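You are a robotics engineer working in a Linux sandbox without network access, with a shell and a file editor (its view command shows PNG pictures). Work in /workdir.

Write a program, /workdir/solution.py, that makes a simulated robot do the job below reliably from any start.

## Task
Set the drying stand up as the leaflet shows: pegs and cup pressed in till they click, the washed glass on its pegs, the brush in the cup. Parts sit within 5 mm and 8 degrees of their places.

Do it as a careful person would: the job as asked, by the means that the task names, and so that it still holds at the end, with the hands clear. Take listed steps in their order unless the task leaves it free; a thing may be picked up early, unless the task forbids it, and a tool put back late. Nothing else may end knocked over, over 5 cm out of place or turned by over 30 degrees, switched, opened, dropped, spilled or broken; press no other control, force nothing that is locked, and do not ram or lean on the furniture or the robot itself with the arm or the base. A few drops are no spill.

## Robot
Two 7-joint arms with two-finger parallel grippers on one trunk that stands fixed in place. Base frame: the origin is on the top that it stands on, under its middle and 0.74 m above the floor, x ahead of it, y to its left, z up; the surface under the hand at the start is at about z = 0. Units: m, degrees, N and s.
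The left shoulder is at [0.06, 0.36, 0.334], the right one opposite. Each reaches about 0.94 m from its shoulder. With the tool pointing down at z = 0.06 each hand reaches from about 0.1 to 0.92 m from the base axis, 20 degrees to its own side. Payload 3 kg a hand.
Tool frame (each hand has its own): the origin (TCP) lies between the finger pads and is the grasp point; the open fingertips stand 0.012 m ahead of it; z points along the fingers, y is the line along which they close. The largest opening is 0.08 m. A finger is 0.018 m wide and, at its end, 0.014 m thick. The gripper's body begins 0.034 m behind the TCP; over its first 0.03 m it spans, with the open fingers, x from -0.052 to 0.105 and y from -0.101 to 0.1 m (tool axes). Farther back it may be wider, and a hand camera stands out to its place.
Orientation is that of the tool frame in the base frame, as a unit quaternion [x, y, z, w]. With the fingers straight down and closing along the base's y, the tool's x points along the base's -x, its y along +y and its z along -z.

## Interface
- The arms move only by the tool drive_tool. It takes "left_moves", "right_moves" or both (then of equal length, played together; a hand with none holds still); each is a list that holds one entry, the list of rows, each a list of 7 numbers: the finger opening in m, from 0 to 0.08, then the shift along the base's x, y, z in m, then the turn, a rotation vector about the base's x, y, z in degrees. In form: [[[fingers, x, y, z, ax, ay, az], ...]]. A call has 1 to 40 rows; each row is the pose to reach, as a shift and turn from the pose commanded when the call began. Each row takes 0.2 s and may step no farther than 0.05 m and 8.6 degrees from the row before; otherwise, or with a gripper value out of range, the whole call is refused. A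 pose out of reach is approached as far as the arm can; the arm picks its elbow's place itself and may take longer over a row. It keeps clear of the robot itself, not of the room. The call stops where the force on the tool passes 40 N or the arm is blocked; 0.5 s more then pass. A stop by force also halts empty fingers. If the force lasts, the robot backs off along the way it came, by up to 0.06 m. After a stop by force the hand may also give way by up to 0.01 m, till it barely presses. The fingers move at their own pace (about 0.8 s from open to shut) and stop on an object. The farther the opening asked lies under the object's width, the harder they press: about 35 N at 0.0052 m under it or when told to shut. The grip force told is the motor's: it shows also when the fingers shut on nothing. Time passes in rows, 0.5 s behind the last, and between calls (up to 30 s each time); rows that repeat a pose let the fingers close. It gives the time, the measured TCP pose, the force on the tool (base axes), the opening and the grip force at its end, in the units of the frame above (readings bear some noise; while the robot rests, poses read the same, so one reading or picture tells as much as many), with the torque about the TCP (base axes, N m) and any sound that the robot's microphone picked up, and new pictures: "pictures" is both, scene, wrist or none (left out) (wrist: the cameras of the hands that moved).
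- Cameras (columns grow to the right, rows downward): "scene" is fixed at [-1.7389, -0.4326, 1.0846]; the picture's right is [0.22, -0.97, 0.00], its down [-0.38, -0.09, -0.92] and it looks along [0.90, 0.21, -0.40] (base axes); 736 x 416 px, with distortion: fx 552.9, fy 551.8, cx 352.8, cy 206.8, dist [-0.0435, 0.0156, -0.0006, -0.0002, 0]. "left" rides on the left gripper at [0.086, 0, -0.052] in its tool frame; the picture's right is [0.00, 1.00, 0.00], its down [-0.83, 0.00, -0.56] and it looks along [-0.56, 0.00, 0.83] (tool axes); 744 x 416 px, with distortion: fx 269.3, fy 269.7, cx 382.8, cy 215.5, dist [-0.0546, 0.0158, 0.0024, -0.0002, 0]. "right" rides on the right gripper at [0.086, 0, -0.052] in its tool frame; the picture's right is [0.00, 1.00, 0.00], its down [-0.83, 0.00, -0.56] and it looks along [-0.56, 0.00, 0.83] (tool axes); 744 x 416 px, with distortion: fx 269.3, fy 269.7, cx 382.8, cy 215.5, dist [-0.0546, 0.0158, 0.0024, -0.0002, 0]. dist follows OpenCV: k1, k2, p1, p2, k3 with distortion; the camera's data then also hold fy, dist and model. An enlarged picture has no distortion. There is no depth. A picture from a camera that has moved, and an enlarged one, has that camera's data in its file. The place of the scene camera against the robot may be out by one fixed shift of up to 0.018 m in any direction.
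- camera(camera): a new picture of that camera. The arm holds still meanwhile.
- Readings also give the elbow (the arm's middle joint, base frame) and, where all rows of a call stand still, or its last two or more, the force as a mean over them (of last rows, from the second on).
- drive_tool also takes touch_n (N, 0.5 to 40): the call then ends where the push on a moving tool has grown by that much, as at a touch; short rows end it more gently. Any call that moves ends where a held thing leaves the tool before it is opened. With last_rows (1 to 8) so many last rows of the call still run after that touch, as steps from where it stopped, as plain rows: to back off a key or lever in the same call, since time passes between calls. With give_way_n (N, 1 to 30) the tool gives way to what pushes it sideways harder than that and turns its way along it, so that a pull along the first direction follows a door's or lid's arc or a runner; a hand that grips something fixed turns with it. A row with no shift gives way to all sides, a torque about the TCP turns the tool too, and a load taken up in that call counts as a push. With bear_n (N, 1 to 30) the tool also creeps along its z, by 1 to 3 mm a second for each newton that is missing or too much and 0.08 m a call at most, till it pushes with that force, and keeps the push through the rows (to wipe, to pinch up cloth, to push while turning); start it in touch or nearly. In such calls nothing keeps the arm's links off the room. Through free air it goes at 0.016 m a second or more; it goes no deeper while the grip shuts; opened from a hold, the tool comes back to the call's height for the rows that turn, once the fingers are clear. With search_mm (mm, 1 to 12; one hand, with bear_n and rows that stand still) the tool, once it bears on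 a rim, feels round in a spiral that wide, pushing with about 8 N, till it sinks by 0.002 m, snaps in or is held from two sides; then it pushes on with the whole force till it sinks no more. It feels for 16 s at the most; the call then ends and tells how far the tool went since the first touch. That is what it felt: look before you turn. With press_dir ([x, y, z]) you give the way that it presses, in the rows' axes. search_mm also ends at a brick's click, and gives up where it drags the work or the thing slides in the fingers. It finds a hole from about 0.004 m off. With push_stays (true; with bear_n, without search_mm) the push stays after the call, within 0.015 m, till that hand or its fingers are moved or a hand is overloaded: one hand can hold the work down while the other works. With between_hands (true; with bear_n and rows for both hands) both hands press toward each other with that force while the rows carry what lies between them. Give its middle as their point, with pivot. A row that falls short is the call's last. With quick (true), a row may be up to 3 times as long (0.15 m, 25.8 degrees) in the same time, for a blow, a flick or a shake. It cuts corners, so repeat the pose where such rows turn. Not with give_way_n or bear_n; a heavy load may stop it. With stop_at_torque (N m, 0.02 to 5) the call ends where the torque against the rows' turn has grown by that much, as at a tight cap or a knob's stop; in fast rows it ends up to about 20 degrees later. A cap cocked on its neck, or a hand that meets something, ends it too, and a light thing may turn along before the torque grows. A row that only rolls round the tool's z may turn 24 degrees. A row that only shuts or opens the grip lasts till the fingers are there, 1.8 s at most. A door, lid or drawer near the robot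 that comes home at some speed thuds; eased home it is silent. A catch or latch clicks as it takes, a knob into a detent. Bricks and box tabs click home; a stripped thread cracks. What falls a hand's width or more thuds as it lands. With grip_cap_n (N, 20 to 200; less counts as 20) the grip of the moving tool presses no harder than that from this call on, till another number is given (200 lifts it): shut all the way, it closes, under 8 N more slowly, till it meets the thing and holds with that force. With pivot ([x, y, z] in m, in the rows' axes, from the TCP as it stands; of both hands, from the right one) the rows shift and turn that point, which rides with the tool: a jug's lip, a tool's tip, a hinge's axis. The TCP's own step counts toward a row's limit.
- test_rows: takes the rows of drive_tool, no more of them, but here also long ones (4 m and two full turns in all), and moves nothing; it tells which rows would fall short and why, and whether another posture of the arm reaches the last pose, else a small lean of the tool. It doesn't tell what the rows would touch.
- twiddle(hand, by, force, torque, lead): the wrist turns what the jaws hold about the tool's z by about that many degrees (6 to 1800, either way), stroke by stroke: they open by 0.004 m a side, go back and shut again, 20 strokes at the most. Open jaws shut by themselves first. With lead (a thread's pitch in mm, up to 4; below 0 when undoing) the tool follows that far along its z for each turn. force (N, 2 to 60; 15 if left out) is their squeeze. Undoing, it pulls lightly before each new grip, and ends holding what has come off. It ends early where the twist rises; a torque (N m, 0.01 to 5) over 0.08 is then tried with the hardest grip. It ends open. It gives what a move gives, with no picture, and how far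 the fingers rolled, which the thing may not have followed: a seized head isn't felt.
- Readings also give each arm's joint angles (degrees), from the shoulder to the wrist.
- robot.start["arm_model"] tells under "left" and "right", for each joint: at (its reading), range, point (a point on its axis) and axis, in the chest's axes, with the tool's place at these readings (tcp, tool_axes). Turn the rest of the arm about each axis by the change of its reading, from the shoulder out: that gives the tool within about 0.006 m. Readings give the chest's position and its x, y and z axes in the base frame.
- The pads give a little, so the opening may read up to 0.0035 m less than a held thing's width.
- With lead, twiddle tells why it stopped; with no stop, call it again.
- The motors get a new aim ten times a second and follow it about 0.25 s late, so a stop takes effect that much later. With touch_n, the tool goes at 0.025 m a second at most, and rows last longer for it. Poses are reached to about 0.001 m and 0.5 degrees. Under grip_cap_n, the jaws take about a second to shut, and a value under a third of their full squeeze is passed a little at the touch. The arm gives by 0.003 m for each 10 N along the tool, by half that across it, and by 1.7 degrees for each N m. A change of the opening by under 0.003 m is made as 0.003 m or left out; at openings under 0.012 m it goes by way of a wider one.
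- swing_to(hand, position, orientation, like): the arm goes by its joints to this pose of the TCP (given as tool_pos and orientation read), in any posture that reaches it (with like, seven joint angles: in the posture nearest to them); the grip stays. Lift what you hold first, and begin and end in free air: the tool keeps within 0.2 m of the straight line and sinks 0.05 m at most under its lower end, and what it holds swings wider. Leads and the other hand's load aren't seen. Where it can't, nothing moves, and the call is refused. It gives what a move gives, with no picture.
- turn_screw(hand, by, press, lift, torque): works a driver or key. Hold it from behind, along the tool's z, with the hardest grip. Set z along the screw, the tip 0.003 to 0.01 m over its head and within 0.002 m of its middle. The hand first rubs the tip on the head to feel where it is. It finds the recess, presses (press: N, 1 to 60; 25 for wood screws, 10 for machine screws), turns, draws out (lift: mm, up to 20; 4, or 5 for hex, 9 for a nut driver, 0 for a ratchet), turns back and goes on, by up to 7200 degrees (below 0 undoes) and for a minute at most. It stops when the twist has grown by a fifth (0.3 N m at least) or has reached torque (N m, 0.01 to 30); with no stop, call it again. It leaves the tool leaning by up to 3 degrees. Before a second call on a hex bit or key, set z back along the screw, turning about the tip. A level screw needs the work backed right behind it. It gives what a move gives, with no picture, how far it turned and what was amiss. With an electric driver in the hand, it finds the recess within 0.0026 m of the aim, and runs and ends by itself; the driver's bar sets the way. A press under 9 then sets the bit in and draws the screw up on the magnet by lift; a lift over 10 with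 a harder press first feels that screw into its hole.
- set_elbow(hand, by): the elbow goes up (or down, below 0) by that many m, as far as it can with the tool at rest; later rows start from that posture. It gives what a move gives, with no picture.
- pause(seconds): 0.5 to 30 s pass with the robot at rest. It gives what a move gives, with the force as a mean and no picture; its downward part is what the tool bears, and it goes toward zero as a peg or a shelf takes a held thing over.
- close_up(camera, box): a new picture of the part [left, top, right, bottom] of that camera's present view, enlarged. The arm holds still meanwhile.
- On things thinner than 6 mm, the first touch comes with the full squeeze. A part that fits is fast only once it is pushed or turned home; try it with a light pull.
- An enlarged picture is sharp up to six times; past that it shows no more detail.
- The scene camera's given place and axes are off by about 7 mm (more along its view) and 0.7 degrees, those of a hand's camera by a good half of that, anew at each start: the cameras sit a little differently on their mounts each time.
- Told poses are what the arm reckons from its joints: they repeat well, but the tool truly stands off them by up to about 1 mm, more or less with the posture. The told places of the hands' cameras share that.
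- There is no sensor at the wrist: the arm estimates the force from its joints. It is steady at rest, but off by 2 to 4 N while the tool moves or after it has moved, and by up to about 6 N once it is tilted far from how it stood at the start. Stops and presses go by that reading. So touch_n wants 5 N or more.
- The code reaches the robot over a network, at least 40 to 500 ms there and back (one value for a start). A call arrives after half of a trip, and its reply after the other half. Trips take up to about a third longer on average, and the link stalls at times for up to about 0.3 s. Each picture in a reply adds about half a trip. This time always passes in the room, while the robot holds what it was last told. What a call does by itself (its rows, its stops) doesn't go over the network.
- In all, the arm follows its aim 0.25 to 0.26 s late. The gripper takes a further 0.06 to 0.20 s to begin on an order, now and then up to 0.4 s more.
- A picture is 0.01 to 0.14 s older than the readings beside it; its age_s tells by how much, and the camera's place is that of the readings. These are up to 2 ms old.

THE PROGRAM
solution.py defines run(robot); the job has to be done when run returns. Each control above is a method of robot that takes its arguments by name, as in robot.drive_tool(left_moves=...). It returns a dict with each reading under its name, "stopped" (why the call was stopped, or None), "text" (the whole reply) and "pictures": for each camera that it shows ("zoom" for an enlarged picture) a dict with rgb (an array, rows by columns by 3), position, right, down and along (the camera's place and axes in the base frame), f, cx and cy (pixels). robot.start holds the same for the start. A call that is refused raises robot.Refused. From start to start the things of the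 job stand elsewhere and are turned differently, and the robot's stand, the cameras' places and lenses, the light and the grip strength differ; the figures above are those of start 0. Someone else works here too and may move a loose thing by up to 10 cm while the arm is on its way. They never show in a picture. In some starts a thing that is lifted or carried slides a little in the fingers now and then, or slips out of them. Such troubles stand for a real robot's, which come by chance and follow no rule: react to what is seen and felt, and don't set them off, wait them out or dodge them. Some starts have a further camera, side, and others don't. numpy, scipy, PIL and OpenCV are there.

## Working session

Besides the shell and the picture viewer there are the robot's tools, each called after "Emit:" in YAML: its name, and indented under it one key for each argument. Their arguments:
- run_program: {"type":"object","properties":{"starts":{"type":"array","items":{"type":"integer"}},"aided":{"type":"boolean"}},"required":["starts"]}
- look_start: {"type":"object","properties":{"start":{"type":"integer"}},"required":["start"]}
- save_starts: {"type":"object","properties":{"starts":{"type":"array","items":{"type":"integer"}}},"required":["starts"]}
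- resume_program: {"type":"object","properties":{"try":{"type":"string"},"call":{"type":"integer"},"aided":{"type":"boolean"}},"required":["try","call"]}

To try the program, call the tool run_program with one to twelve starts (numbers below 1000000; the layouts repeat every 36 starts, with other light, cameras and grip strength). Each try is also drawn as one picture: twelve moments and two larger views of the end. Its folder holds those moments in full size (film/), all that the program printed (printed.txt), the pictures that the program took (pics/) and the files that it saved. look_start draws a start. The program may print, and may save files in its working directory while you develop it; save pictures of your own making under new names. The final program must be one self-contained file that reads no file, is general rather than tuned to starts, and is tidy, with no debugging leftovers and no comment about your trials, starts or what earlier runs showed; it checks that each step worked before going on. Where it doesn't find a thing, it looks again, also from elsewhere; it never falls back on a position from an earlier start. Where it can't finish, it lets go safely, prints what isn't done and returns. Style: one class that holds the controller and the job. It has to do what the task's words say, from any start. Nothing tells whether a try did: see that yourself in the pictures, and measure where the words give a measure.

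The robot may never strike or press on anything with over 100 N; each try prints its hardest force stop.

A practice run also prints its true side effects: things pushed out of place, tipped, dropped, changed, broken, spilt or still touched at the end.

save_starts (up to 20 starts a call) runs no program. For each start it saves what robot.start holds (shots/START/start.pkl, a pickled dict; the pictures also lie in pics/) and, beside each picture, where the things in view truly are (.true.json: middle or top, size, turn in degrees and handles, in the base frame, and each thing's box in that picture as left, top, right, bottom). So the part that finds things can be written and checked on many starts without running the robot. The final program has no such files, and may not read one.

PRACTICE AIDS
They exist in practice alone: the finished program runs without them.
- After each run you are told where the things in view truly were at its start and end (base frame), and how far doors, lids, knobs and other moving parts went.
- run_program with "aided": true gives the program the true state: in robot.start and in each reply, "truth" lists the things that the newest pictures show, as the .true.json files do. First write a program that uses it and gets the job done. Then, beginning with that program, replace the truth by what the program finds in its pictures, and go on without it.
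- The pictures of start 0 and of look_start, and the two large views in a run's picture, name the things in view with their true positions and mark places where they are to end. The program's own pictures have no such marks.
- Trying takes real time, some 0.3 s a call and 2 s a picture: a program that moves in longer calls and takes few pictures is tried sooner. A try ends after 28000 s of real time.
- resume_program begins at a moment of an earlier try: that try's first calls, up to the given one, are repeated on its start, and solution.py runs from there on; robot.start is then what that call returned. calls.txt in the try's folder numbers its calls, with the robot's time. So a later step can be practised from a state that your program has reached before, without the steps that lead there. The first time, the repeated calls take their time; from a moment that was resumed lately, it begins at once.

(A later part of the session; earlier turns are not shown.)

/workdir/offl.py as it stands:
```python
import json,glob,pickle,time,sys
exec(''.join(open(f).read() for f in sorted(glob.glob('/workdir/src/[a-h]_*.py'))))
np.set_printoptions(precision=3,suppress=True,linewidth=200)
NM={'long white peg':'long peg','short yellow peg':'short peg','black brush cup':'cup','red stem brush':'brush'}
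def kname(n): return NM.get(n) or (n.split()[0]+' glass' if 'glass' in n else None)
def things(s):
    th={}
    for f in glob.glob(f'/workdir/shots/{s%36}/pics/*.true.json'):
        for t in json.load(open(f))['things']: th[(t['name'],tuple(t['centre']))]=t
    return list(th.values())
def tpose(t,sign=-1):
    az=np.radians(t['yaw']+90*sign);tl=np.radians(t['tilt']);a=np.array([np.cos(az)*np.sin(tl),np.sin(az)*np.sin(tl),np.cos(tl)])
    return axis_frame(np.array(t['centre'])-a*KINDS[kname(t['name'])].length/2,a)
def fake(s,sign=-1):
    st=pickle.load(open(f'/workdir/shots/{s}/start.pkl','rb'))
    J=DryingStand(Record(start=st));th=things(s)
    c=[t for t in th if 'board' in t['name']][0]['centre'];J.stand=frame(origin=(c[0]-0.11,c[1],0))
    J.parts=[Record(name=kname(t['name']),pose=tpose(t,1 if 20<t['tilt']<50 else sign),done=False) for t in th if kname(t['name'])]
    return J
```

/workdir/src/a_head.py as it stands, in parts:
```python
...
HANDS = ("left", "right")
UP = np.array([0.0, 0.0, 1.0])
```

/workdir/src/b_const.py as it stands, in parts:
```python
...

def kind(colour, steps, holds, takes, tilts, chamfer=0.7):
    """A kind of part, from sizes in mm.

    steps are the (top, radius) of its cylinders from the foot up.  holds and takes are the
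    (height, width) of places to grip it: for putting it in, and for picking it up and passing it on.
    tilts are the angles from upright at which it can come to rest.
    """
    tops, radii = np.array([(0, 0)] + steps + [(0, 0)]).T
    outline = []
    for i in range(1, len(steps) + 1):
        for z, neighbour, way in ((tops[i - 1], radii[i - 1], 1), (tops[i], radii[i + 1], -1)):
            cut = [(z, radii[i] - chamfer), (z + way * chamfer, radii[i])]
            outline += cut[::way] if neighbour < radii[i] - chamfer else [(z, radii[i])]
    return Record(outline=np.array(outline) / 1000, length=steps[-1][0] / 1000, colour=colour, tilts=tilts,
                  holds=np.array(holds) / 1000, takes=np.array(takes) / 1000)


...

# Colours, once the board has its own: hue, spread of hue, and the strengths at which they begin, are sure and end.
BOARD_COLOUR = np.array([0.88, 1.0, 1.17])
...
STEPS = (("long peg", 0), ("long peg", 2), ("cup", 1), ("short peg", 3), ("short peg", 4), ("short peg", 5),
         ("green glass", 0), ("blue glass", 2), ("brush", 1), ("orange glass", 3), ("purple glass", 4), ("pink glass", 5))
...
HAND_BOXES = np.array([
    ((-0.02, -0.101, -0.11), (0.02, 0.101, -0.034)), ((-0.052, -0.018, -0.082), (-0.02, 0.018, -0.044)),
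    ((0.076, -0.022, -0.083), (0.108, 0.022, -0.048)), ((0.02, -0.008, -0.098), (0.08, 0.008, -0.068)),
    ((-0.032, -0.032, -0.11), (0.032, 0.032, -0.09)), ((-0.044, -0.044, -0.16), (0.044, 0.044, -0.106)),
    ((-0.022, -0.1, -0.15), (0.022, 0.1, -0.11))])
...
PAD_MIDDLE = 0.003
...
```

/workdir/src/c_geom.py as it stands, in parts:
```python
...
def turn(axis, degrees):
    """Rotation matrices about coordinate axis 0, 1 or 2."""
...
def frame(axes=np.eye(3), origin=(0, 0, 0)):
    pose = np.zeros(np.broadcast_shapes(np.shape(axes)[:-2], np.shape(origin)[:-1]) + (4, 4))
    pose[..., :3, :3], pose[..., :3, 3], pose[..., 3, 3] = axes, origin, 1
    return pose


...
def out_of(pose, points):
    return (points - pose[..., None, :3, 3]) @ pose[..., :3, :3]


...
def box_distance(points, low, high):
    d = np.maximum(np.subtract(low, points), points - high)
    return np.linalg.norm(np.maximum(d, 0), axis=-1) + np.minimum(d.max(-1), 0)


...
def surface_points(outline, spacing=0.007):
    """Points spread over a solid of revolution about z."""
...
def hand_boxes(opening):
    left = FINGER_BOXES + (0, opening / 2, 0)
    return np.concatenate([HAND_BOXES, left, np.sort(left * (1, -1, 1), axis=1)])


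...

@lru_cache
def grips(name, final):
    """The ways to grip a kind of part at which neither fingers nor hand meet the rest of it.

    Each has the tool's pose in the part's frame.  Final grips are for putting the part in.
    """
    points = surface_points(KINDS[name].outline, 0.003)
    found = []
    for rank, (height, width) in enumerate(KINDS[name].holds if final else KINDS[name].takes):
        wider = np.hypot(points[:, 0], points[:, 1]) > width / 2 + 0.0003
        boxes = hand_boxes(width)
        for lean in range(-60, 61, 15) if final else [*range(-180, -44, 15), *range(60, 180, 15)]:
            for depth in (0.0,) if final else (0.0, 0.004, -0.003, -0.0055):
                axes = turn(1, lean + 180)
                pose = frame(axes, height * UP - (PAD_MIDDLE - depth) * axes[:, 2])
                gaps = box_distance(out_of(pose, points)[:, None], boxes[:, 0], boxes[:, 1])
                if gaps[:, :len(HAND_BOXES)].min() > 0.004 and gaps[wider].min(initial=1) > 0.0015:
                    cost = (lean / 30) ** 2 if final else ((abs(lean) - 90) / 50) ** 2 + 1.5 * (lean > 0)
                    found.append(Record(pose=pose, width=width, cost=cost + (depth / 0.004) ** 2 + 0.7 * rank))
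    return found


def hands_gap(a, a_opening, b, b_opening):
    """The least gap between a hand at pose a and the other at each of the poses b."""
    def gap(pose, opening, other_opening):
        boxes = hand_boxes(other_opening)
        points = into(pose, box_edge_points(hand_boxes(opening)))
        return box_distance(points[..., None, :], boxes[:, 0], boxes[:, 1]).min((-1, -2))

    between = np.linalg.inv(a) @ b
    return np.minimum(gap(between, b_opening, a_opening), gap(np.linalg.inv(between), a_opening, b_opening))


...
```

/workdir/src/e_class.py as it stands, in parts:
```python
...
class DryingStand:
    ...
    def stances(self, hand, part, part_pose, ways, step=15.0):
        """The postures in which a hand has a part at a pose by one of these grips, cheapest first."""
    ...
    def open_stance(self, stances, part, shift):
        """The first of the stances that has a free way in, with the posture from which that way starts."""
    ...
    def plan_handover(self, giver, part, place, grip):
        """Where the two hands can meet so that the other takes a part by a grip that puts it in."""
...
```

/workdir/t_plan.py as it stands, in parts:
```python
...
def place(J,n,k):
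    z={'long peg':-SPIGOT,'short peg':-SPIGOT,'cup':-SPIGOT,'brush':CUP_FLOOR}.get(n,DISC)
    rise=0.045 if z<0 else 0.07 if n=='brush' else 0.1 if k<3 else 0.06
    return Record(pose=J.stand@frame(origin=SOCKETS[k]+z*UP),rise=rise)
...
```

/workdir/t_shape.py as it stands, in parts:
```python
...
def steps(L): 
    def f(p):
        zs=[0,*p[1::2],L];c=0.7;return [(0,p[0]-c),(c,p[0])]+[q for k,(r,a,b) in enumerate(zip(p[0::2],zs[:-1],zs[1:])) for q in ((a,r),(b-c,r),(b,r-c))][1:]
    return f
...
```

View /workdir/tmp/a.png

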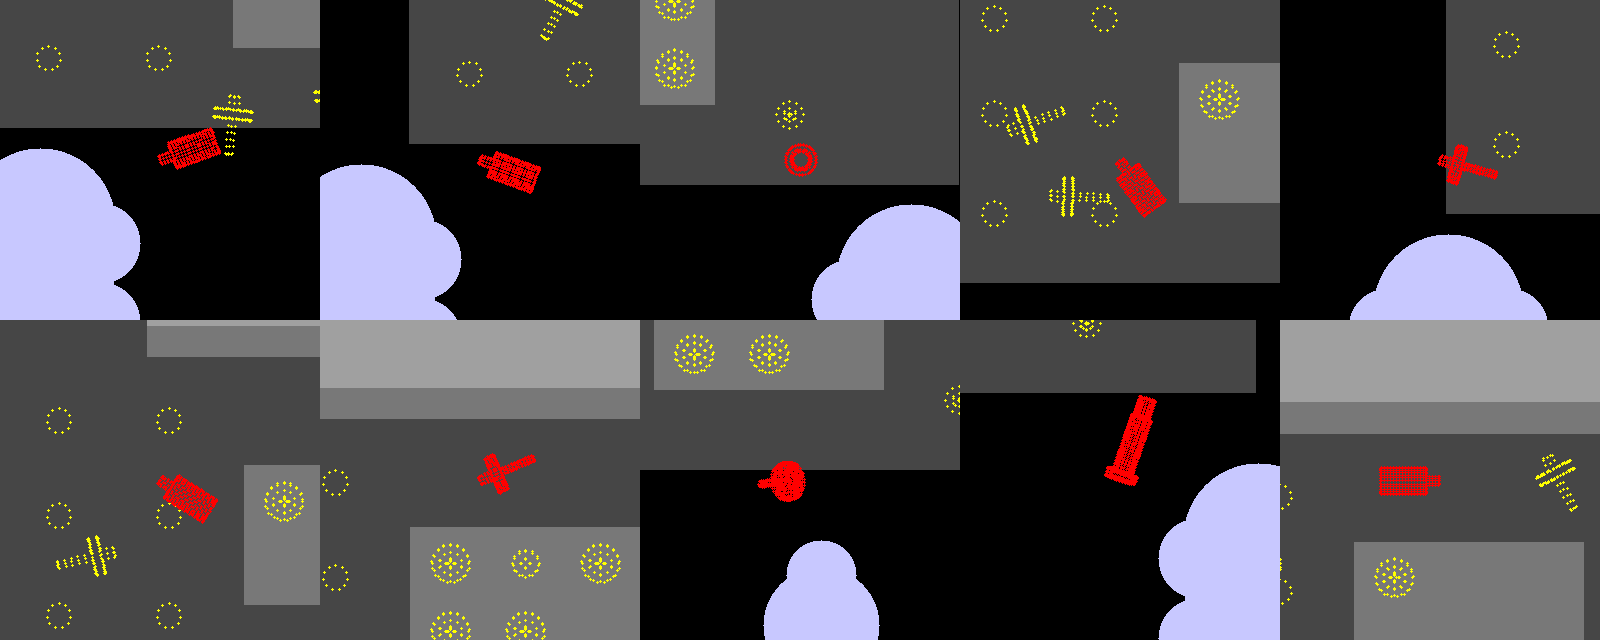

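```bash
cd /workdir && python3 - <<'E'
s=open('src/c_geom.py').read()
a=s.index('@lru_cache\ndef grips');b=s.index('def hands_gap')
s=s[:a]+'''@lru_cache
def grips(name, final):
    """The ways to grip a kind of part at which neither fingers nor hand meet the rest of it.

    Each has the tool's pose in the part's frame.  Final grips are for putting the part in.
    """
    shape = KINDS[name]
    points = surface_points(shape.outline, 0.003)
    ways = []
    for rank, (height, width) in enumerate(shape.holds if final else shape.takes):
        wider = np.hypot(points[:, 0], points[:, 1]) > width / 2 + 0.0003
        for lean in range(-60, 61, 15) if final else range(-180, 180, 15):
            for depth in (0.0,) if final else (0.0, 0.004, -0.003, -0.0055):
                axes = turn(1, lean + 180)
                cost = (lean / 30) ** 2 if final else min(((abs(lean) - 90) / 50) ** 2, 1) + (lean > 0)
                ways.append((frame(axes, height * UP - (PAD_MIDDLE - depth) * axes[:, 2]), width, wider,
                             cost + (depth / 0.004) ** 2 + 0.7 * rank))
    for height, width, aside in () if final else shape.pinches:
        beyond = np.abs(points[:, 2] - height) > width / 2 + 0.0003
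        for flip in (90, -90):
            axes = turn(1, -90) @ turn(2, flip)
            ways.append((frame(axes, (PAD_MIDDLE + aside, 0, height)), width, beyond, 1.5))
    found = []
    for pose, width, untouched, cost in ways:
        boxes = hand_boxes(width)
        gaps = box_distance(out_of(pose, points)[:, None], boxes[:, 0], boxes[:, 1])
        if gaps[:, :len(HAND_BOXES)].min() > 0.004 and gaps[untouched].min(initial=1) > 0.0015:
            found.append(Record(pose=pose, width=width, cost=cost))
    return found


'''+s[b:]
open('src/c_geom.py','w').write(s)
s=open('src/b_const.py').read()
a=s.index('def kind(');b=s.index('# Colours, once')
s=s[:a]+'''def kind(colour, steps, holds, takes, pinches, tilts):
    """A kind of part, from sizes in mm.

    steps are the (top, radius) of its cylinders from the foot up.  holds and takes are the (height, width) of
    places to grip it across: for putting it in, and for picking it up.  pinches are the (height, width, distance
    from the axis) of places to grip it lengthwise.  tilts are the angles from upright at which it can rest.
    """
    tops, radii = np.array([(0, 0)] + steps + [(0, 0)]).T
    outline, chamfer = [], 1.0 if colour in ("white", "yellow", "black") else 0.7
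    for i in range(1, len(steps) + 1):
        for z, neighbour, way in ((tops[i - 1], radii[i - 1], 1), (tops[i], radii[i + 1], -1)):
            cut = [(z, radii[i] - chamfer), (z + way * chamfer, radii[i])]
            outline += cut[::way] if neighbour < radii[i] - chamfer else [(z, radii[i])]
    return Record(colour=colour, outline=np.array(outline) / 1000, length=steps[-1][0] / 1000, tilts=tilts,
                  holds=np.array(holds) / 1000, takes=np.array(takes) / 1000, pinches=np.array(pinches) / 1000)


KINDS = {
    "long peg": kind("white", [(13, 5), (23, 19), (94, 3.5)], [(72, 7), (55, 7)], [(18, 38), (36, 7), (55, 7)],
                     [(18, 10, 16)], (0, 43, 90, 102, 112)),
    "short peg": kind("yellow", [(13, 5), (23, 19), (58.3, 3.5)], [(42, 7), (48, 7)], [(18, 38), (36, 7), (48, 7)],
                      [(18, 10, 16)], (0, 43, 70, 90, 113)),
    "cup": kind("black", [(13, 5), (59, 13.5)], [(47, 27), (52, 27)], [(23, 27), (36, 27), (50, 27)],
                [(29.5, 59, 0), (36, 46, 16)], (0, 65, 90, 108, 180)),
    "brush": kind("red", [(75, 6.9), (93.5, 1.1), (127, 6.8)], [(107, 14), (64, 14)], [(45, 14), (20, 14)],
                  [], (0, 80, 90, 100)),
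    "green glass": kind("green", [(24.4, 12.1), (92, 7.8)], [(70, 16), (82, 16)], [(38, 16), (13, 25), (62, 16)],
                        [], (0, 25, 80, 94)),
    "blue glass": kind("blue", [(8, 15.6), (66, 10.7), (86, 8.7)], [(78, 18), (57, 22)], [(36, 22), (22, 22), (54, 22)],
                       [], (0, 25, 80, 94)),
    "orange glass": kind("orange", [(18, 14.8), (27.5, 11.5), (48, 7.1)], [(40, 14.5)], [(10, 30), (40, 14.5)],
                         [(24, 48, 0)], (0, 25, 70, 90, 105)),
    "purple glass": kind("purple", [(26, 12.3), (50, 7.3)], [(40, 15)], [(14, 25), (40, 15)],
                         [(25, 50, 0)], (0, 25, 70, 90, 102)),
    "pink glass": kind("pink", [(11, 17.1), (24.3, 11), (45, 7)], [(37, 14.5)], [(7, 35), (37, 14.5)],
                       [(22.5, 45, 0)], (0, 25, 70, 90, 106)),
}

'''+s[b:]
open('src/b_const.py','w').write(s)
E
cat > t_dbg2.py <<'E'
from t_plan import *
lean=lambda g:round(np.degrees(np.arctan2(-g.pose[0,2],-g.pose[2,2]))) if abs(g.pose[2,1])<0.5 else 'P'
for arg in sys.argv[1:]:
  s,name=arg.split(':');J=fake(int(s))
  for n,k in STEPS:
    pl=place(J,n,k);P=[p for p in J.parts if p.name==n and not p.done]
    if n.startswith(name):
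      for p in P:
        txt=''
        for h in HANDS:
          for fin in (False,True):
            st=J.stances(h,p,p.pose,grips(n,fin),7.5);o=J.open_stance(st,p,lambda _:0.065*UP)
            if st: txt+=f' | {h}{"F"*fin} {len(st)} '+(f'{o.cost:.1f} {lean(o.grip)} hand {J.plan_handover(h,p,pl,o.grip) is not None}' if o else 'closed')
        print(arg,out_of(J.stand,p.pose[None,:3,3])[0],txt)
      break
    if P: P[0].done=True;P[0].pose=pl.pose
E
python3 t_dbg2.py 0:cup 3:cup 3:blu 3:sho 15:cup 19:sho 21:cup 23:sho 26:sho 30:blu 33:cup
```

```text
0:cup [-0.182  0.189  0.013]  | left 6 closed | right 2 closed
3:cup [-0.166  0.29   0.014]  | left 71 3.7 P hand True | right 53 2.1 P hand True
3:blu [-0.125 -0.201  0.011]  | left 1 7.4 -45 hand False | leftF 8 7.1 45 hand False | right 7 closed | rightF 12 8.6 60 hand False
3:sho [0.116 0.009 0.03 ]  | left 10 1.8 P hand True | right 10 1.8 P hand True
3:sho [0.008 0.199 0.03 ]  | left 241 0.7 -105 hand True | leftF 24 7.7 60 hand False | right 243 0.4 -90 hand True | rightF 20 6.5 -60 hand False
3:sho [0.127 0.082 0.03 ]  | left 56 1.8 P hand True | leftF 4 10.8 -60 hand False | right 56 1.9 P hand True | rightF 4 9.9 -60 hand False
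15:cup [-0.027  0.174  0.024]  | left 62 1.8 P hand True | right 63 1.9 P hand True
19:sho [0.069 0.211 0.03 ]  | left 250 1.8 P hand True | leftF 13 5.9 -60 hand False | right 235 1.9 P hand True | rightF 4 6.8 -60 hand False
19:sho [-0.232  0.174  0.019]  | left 85 2.7 -105 hand True | right 48 2.4 -105 hand True
19:sho [-0.095  0.366  0.03 ]  | left 9 2.7 P hand True | right 9 2.5 P hand True
21:cup [0.056 0.199 0.024]  | left 59 1.7 P hand True | right 61 1.9 P hand True
23:sho [-0.075  0.337  0.03 ]  | left 177 2.7 P hand True | leftF 2 closed | right 15 3.2 P hand True
23:sho [-0.167  0.059  0.019]  | left 160 3.3 P hand True | leftF 2 closed | right 141 1.8 -90 hand True | rightF 2 closed
23:sho [0.117 0.046 0.03 ]  | left 12 1.8 P hand True | right 12 1.9 P hand True
26:sho [0.121 0.373 0.026]  | left 189 0.5 -105 hand True | right 10 6.0 150 hand True
26:sho [-0.16  -0.031  0.003]  | left 6 7.0 -15 hand False | leftF 26 5.2 -15 hand False | right 21 4.9 -15 hand False | rightF 36 3.3 -15 hand False
26:sho [-0.001  0.333  0.03 ]  | left 160 3.2 P hand True | right 121 2.4 P hand True
30:blu [-0.237 -0.223  0.016] 
33:cup [0.131 0.03  0.024]  | left 5 2.0 P hand True | right 5 2.4 P hand True
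```

```bash
cd /workdir; wc -l src/*; cat src/a_head.py src/b_const.py
```

```text
   21 src/a_head.py
  118 src/b_const.py
  209 src/c_geom.py
  277 src/d_vis.py
  314 src/e_class.py
  185 src/f_see.py
 1124 total
"""Sets up the drying stand: pegs and cup clicked in, glass on the pegs, brush in the cup.

Every part is a solid of revolution.  The hand cameras find it by fitting its outline, a
planner picks a grip that serves both for taking it and for putting it in upright, and each
arm move is checked first against a model of the arms, the room and the other parts.
Lengths are in metres, angles in degrees.
"""
from functools import lru_cache
from itertools import islice, zip_longest
from types import SimpleNamespace as Record

import cv2
import numpy as np
from scipy.ndimage import gaussian_filter1d
from scipy.optimize import least_squares
from scipy.spatial import cKDTree
from scipy.spatial.transform import Rotation

HANDS = ("left", "right")
UP = np.array([0.0, 0.0, 1.0])

# The workplace, in the stand's frame: origin on the table under the middle of the base.
BOARD_TOP, BASE_TOP = 0.011, 0.031
BOARD = ((-0.15, -0.36, -0.1), (0.37, 0.36, BOARD_TOP))
BASE = ((-0.07, -0.115, -0.1), (0.07, 0.115, BASE_TOP))
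NEXT_TABLE = ((-0.3, 0.72, -0.1), (0.5, 2.0, 0.3))
LEAFLET_FOOT, LEAFLET_LEAN, LEAFLET_HALF, LEAFLET_TOP = 0.168, 35.0, 0.212, 0.278
BACK_WALL, SIDE_WALL = 0.39, -0.64
SOCKETS = np.array([(x, y, BASE_TOP) for x in (0.034, -0.034) for y in (0.075, 0.0, -0.075)])
HOLE_RADIUS, RING_RADIUS = 0.005, 0.0085
HOLDERS = [(x, y, 0.012, 0.028) for x in (-0.08, 0.02, 0.115) for y in (0.19, 0.3)]
BRUSH_HOLDER = (-0.08, -0.19, 0.0135, 0.041)


def kind(colour, steps, holds, takes, pinches, tilts):
    """A kind of part, from sizes in mm.

    steps are the (top, radius) of its cylinders from the foot up.  holds and takes are the (height, width) of
    places to grip it across: for putting it in, and for picking it up.  pinches are the (height, width, distance
    from the axis) of places to grip it lengthwise.  tilts are the angles from upright at which it can rest.
    """
    tops, radii = np.array([(0, 0)] + steps + [(0, 0)]).T
    outline, chamfer = [], 1.0 if colour in ("white", "yellow", "black") else 0.7
    for i in range(1, len(steps) + 1):
        for z, neighbour, way in ((tops[i - 1], radii[i - 1], 1), (tops[i], radii[i + 1], -1)):
            cut = [(z, radii[i] - chamfer), (z + way * chamfer, radii[i])]
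            outline += cut[::way] if neighbour < radii[i] - chamfer else [(z, radii[i])]
    return Record(colour=colour, outline=np.array(outline) / 1000, length=steps[-1][0] / 1000, tilts=tilts,
                  holds=np.array(holds) / 1000, takes=np.array(takes) / 1000, pinches=np.array(pinches) / 1000)


KINDS = {
    "long peg": kind("white", [(13, 5), (23, 19), (94, 3.5)], [(72, 7), (55, 7)], [(18, 38), (36, 7), (55, 7)],
                     [(18, 10, 16)], (0, 43, 90, 102, 112)),
    "short peg": kind("yellow", [(13, 5), (23, 19), (58.3, 3.5)], [(42, 7), (48, 7)], [(18, 38), (36, 7), (48, 7)],
                      [(18, 10, 16)], (0, 43, 70, 90, 113)),
    "cup": kind("black", [(13, 5), (59, 13.5)], [(47, 27), (52, 27)], [(23, 27), (36, 27), (50, 27)],
                [(29.5, 59, 0), (36, 46, 16)], (0, 65, 90, 108, 180)),
    "brush": kind("red", [(75, 6.9), (93.5, 1.1), (127, 6.8)], [(107, 14), (64, 14)], [(45, 14), (20, 14)],
                  [], (0, 80, 90, 100)),
    "green glass": kind("green", [(24.4, 12.1), (92, 7.8)], [(70, 16), (82, 16)], [(38, 16), (13, 25), (62, 16)],
                        [], (0, 25, 80, 94)),
    "blue glass": kind("blue", [(8, 15.6), (66, 10.7), (86, 8.7)], [(78, 18), (57, 22)], [(36, 22), (22, 22), (54, 22)],
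                       [], (0, 25, 80, 94)),
    "orange glass": kind("orange", [(18, 14.8), (27.5, 11.5), (48, 7.1)], [(40, 14.5)], [(10, 30), (40, 14.5)],
                         [(24, 48, 0)], (0, 25, 70, 90, 105)),
    "purple glass": kind("purple", [(26, 12.3), (50, 7.3)], [(40, 15)], [(14, 25), (40, 15)],
                         [(25, 50, 0)], (0, 25, 70, 90, 102)),
    "pink glass": kind("pink", [(11, 17.1), (24.3, 11), (45, 7)], [(37, 14.5)], [(7, 35), (37, 14.5)],
                       [(22.5, 45, 0)], (0, 25, 70, 90, 106)),
}

# Colours, once the board has its own: hue, spread of hue, and the strengths at which they begin, are sure and end.
BOARD_COLOUR = np.array([0.88, 1.0, 1.17])
OPPONENTS = np.array([(1 / 3, 1 / 3, 1 / 3), (0.866, -0.866, 0), (0.5, 0.5, -1)])
COLOURS = {"yellow": (10, 10, 0.3, 0.55, 2), "orange": (35, 10, 0.2, 0.45, 2), "red": (60, 10, 0.6, 0.8, 2),
           "pink": (88, 30, 0.08, 0.18, 0.6), "purple": (165, 19, 0.16, 0.28, 2), "blue": (193, 10, 0.35, 0.5, 2),
           "green": (272, 38, 0.12, 0.24, 2)}

LIKELY, SURE = 0.3, 0.5

# Rounds of views that cover each half of the workplace: the points looked at, and from how far.
SURVEYS = ((((0.06, 0.3), (-0.15, 0.2)), 0.36),
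           (((0.09, 0.08), (0.14, 0.34), (-0.02, 0.46), (-0.08, 0.27), (-0.2, 0.17), (-0.15, 0.04)), 0.28))

# The leaflet's steps in their order: the part and its socket; then the height of each kind's foot once it is home.
STEPS = (("long peg", 0), ("long peg", 2), ("cup", 1), ("short peg", 3), ("short peg", 4), ("short peg", 5),
         ("green glass", 0), ("blue glass", 2), ("brush", 1), ("orange glass", 3), ("purple glass", 4), ("pink glass", 5))
SPIGOT, DISC, CUP_FLOOR = 0.013, 0.010, 0.004

# The arm: modified Denavit-Hartenberg links (a, d, alpha), and how readings map to their angles.
LINKS = ((0, 0.333, 0), (0, 0, -90), (0, 0.316, 90), (0.0825, 0, 90), (-0.0825, 0.384, -90),
         (0, 0, 90), (0.088, 0, 90))
TOOL_LENGTH, TOOL_TURN = 0.207, 135.0
ARM_FOOT = {"left": np.array([0.06, 0.36, 0.001]), "right": np.array([0.06, -0.36, 0.001])}
JOINT_SIGN = {"left": np.array([-1, 1, -1, -1, -1, -1, -1]), "right": np.array([1, 1, 1, -1, 1, -1, 1])}
JOINT_ZERO = np.array([0, 0, 0, 0, 0, 180, 45])
JOINT_LOW = np.array([-164, -99, -164, 6, -164, -33, -209])
JOINT_HIGH = np.array([164, 99, 164, 174, 164, 179, 119])
JOINT_EASY = np.array([0, 0, 0, 125, 0, 60, -45])
JOINT_WEIGHT = np.array([0.6, 0.6, 0.8, 0.5, 0.5, 0.5, 0.08])
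PARKED = np.array([0, -25, 0, 118, 0, 87, 0])

# Balls that cover the links (link, x, y, z, radius), and those of the fixed bodies.
ARM_BALLS = np.array([
    (0, 0, 0, -0.17, 0.06), (0, 0, 0, -0.12, 0.06), (0, 0, -0.03, -0.06, 0.06), (0, 0, -0.03, 0, 0.06),
    (0, 0, -0.075, 0, 0.06), (1, 0, 0, 0.03, 0.06), (1, 0, 0, 0.075, 0.06), (1, 0, -0.06, 0.03, 0.06),
    (1, 0, -0.12, 0, 0.06), (1, 0, -0.17, 0, 0.06), (2, 0, 0, -0.1, 0.06), (2, 0, 0, -0.06, 0.055),
    (2, 0.08, 0.06, 0, 0.055), (2, 0.08, 0.02, 0, 0.055), (3, 0, 0, 0.02, 0.055), (3, 0, 0, 0.06, 0.055),
    (3, -0.08, 0.06, 0, 0.055), (3, -0.08, 0.095, 0, 0.06), (4, 0, 0, -0.22, 0.06), (4, 0, 0.05, -0.18, 0.05),
    (4, 0, 0.08, -0.14, 0.035), (4, 0, 0.09, -0.08, 0.035), (4, 0, 0.075, 0, 0.055), (4, 0, 0.04, 0, 0.055),
    (5, 0, 0, 0.005, 0.052), (5, 0.088, 0.035, 0, 0.052), (5, 0.088, -0.01, 0, 0.052), (6, 0, 0, 0.07, 0.05)])
FOREARM = 18
HAND_BALLS = np.array([(0, y, -0.07, 0.04) for y in (-0.075, -0.025, 0.025, 0.075)] + [
    (0.093, 0, -0.065, 0.025), (-0.04, 0, -0.062, 0.025), (0, -0.045, -0.01, 0.025),
    (0, 0.045, -0.01, 0.025), (0, 0, -0.01, 0.025), (0, -0.065, -0.13, 0.03), (0, 0.065, -0.13, 0.03)])
FOOT_BALLS = np.array([(0, 0, 0.03, 0.075), (0, 0, 0.095, 0.068), (-0.075, 0, 0.045, 0.075),
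                       (-0.02, 0.06, 0, 0.04), (-0.02, -0.06, 0, 0.04), (-0.1, 0.06, 0, 0.04), (-0.1, -0.06, 0, 0.04)])
MAST_BALLS = np.array([(0, 0, 0.02, 0.058), (0, 0, 0.065, 0.055), (0.05, 0, 0.1, 0.035), (-0.08, 0, 0.1, 0.04),
                       (-0.13, 0, 0.9, 0.08)] + [(0.011 - 0.21 * z, 0, z, 0.04) for z in np.arange(0.12, 0.85, 0.05)])
FOOT_HULL = np.array([(x, side * y, z) for side in (1, -1) for x, y, z in (
    (0.075, 0.025, 0), (0.058, 0.06, 0), (0.03, 0.1, 0), (0.03, 0.1, 0.02), (-0.16, 0.1, 0), (-0.16, 0.1, 0.02),
    (0.06, 0.025, 0.14), (0.025, 0.06, 0.14), (-0.1, 0.05, 0.14))])
SPOKES = np.array([(x, y, z) for x in (-1, 0, 1) for y in (-1, 0, 1) for z in (-1, 0, 1) if x or y or z], float)

# Boxes (low corner, high corner) that cover the hand in the tool frame, and the left finger's.
HAND_BOXES = np.array([
    ((-0.02, -0.101, -0.11), (0.02, 0.101, -0.034)), ((-0.052, -0.018, -0.082), (-0.02, 0.018, -0.044)),
    ((0.076, -0.022, -0.083), (0.108, 0.022, -0.048)), ((0.02, -0.008, -0.098), (0.08, 0.008, -0.068)),
    ((-0.032, -0.032, -0.11), (0.032, 0.032, -0.09)), ((-0.044, -0.044, -0.16), (0.044, 0.044, -0.106)),
    ((-0.022, -0.1, -0.15), (0.022, 0.1, -0.11))])
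FINGER_BOXES = np.array([((-0.009, 0, -0.006), (0.009, 0.014, 0.012)),
                         ((-0.0105, 0.002, -0.034), (0.0105, 0.026, -0.006))])
PAD_MIDDLE = 0.003
OPEN, SPARE = 0.08, 0.016
CAMERA_AT = np.array([0.086, 0.0, -0.052])
CAMERA_LEAN = 34.3
```

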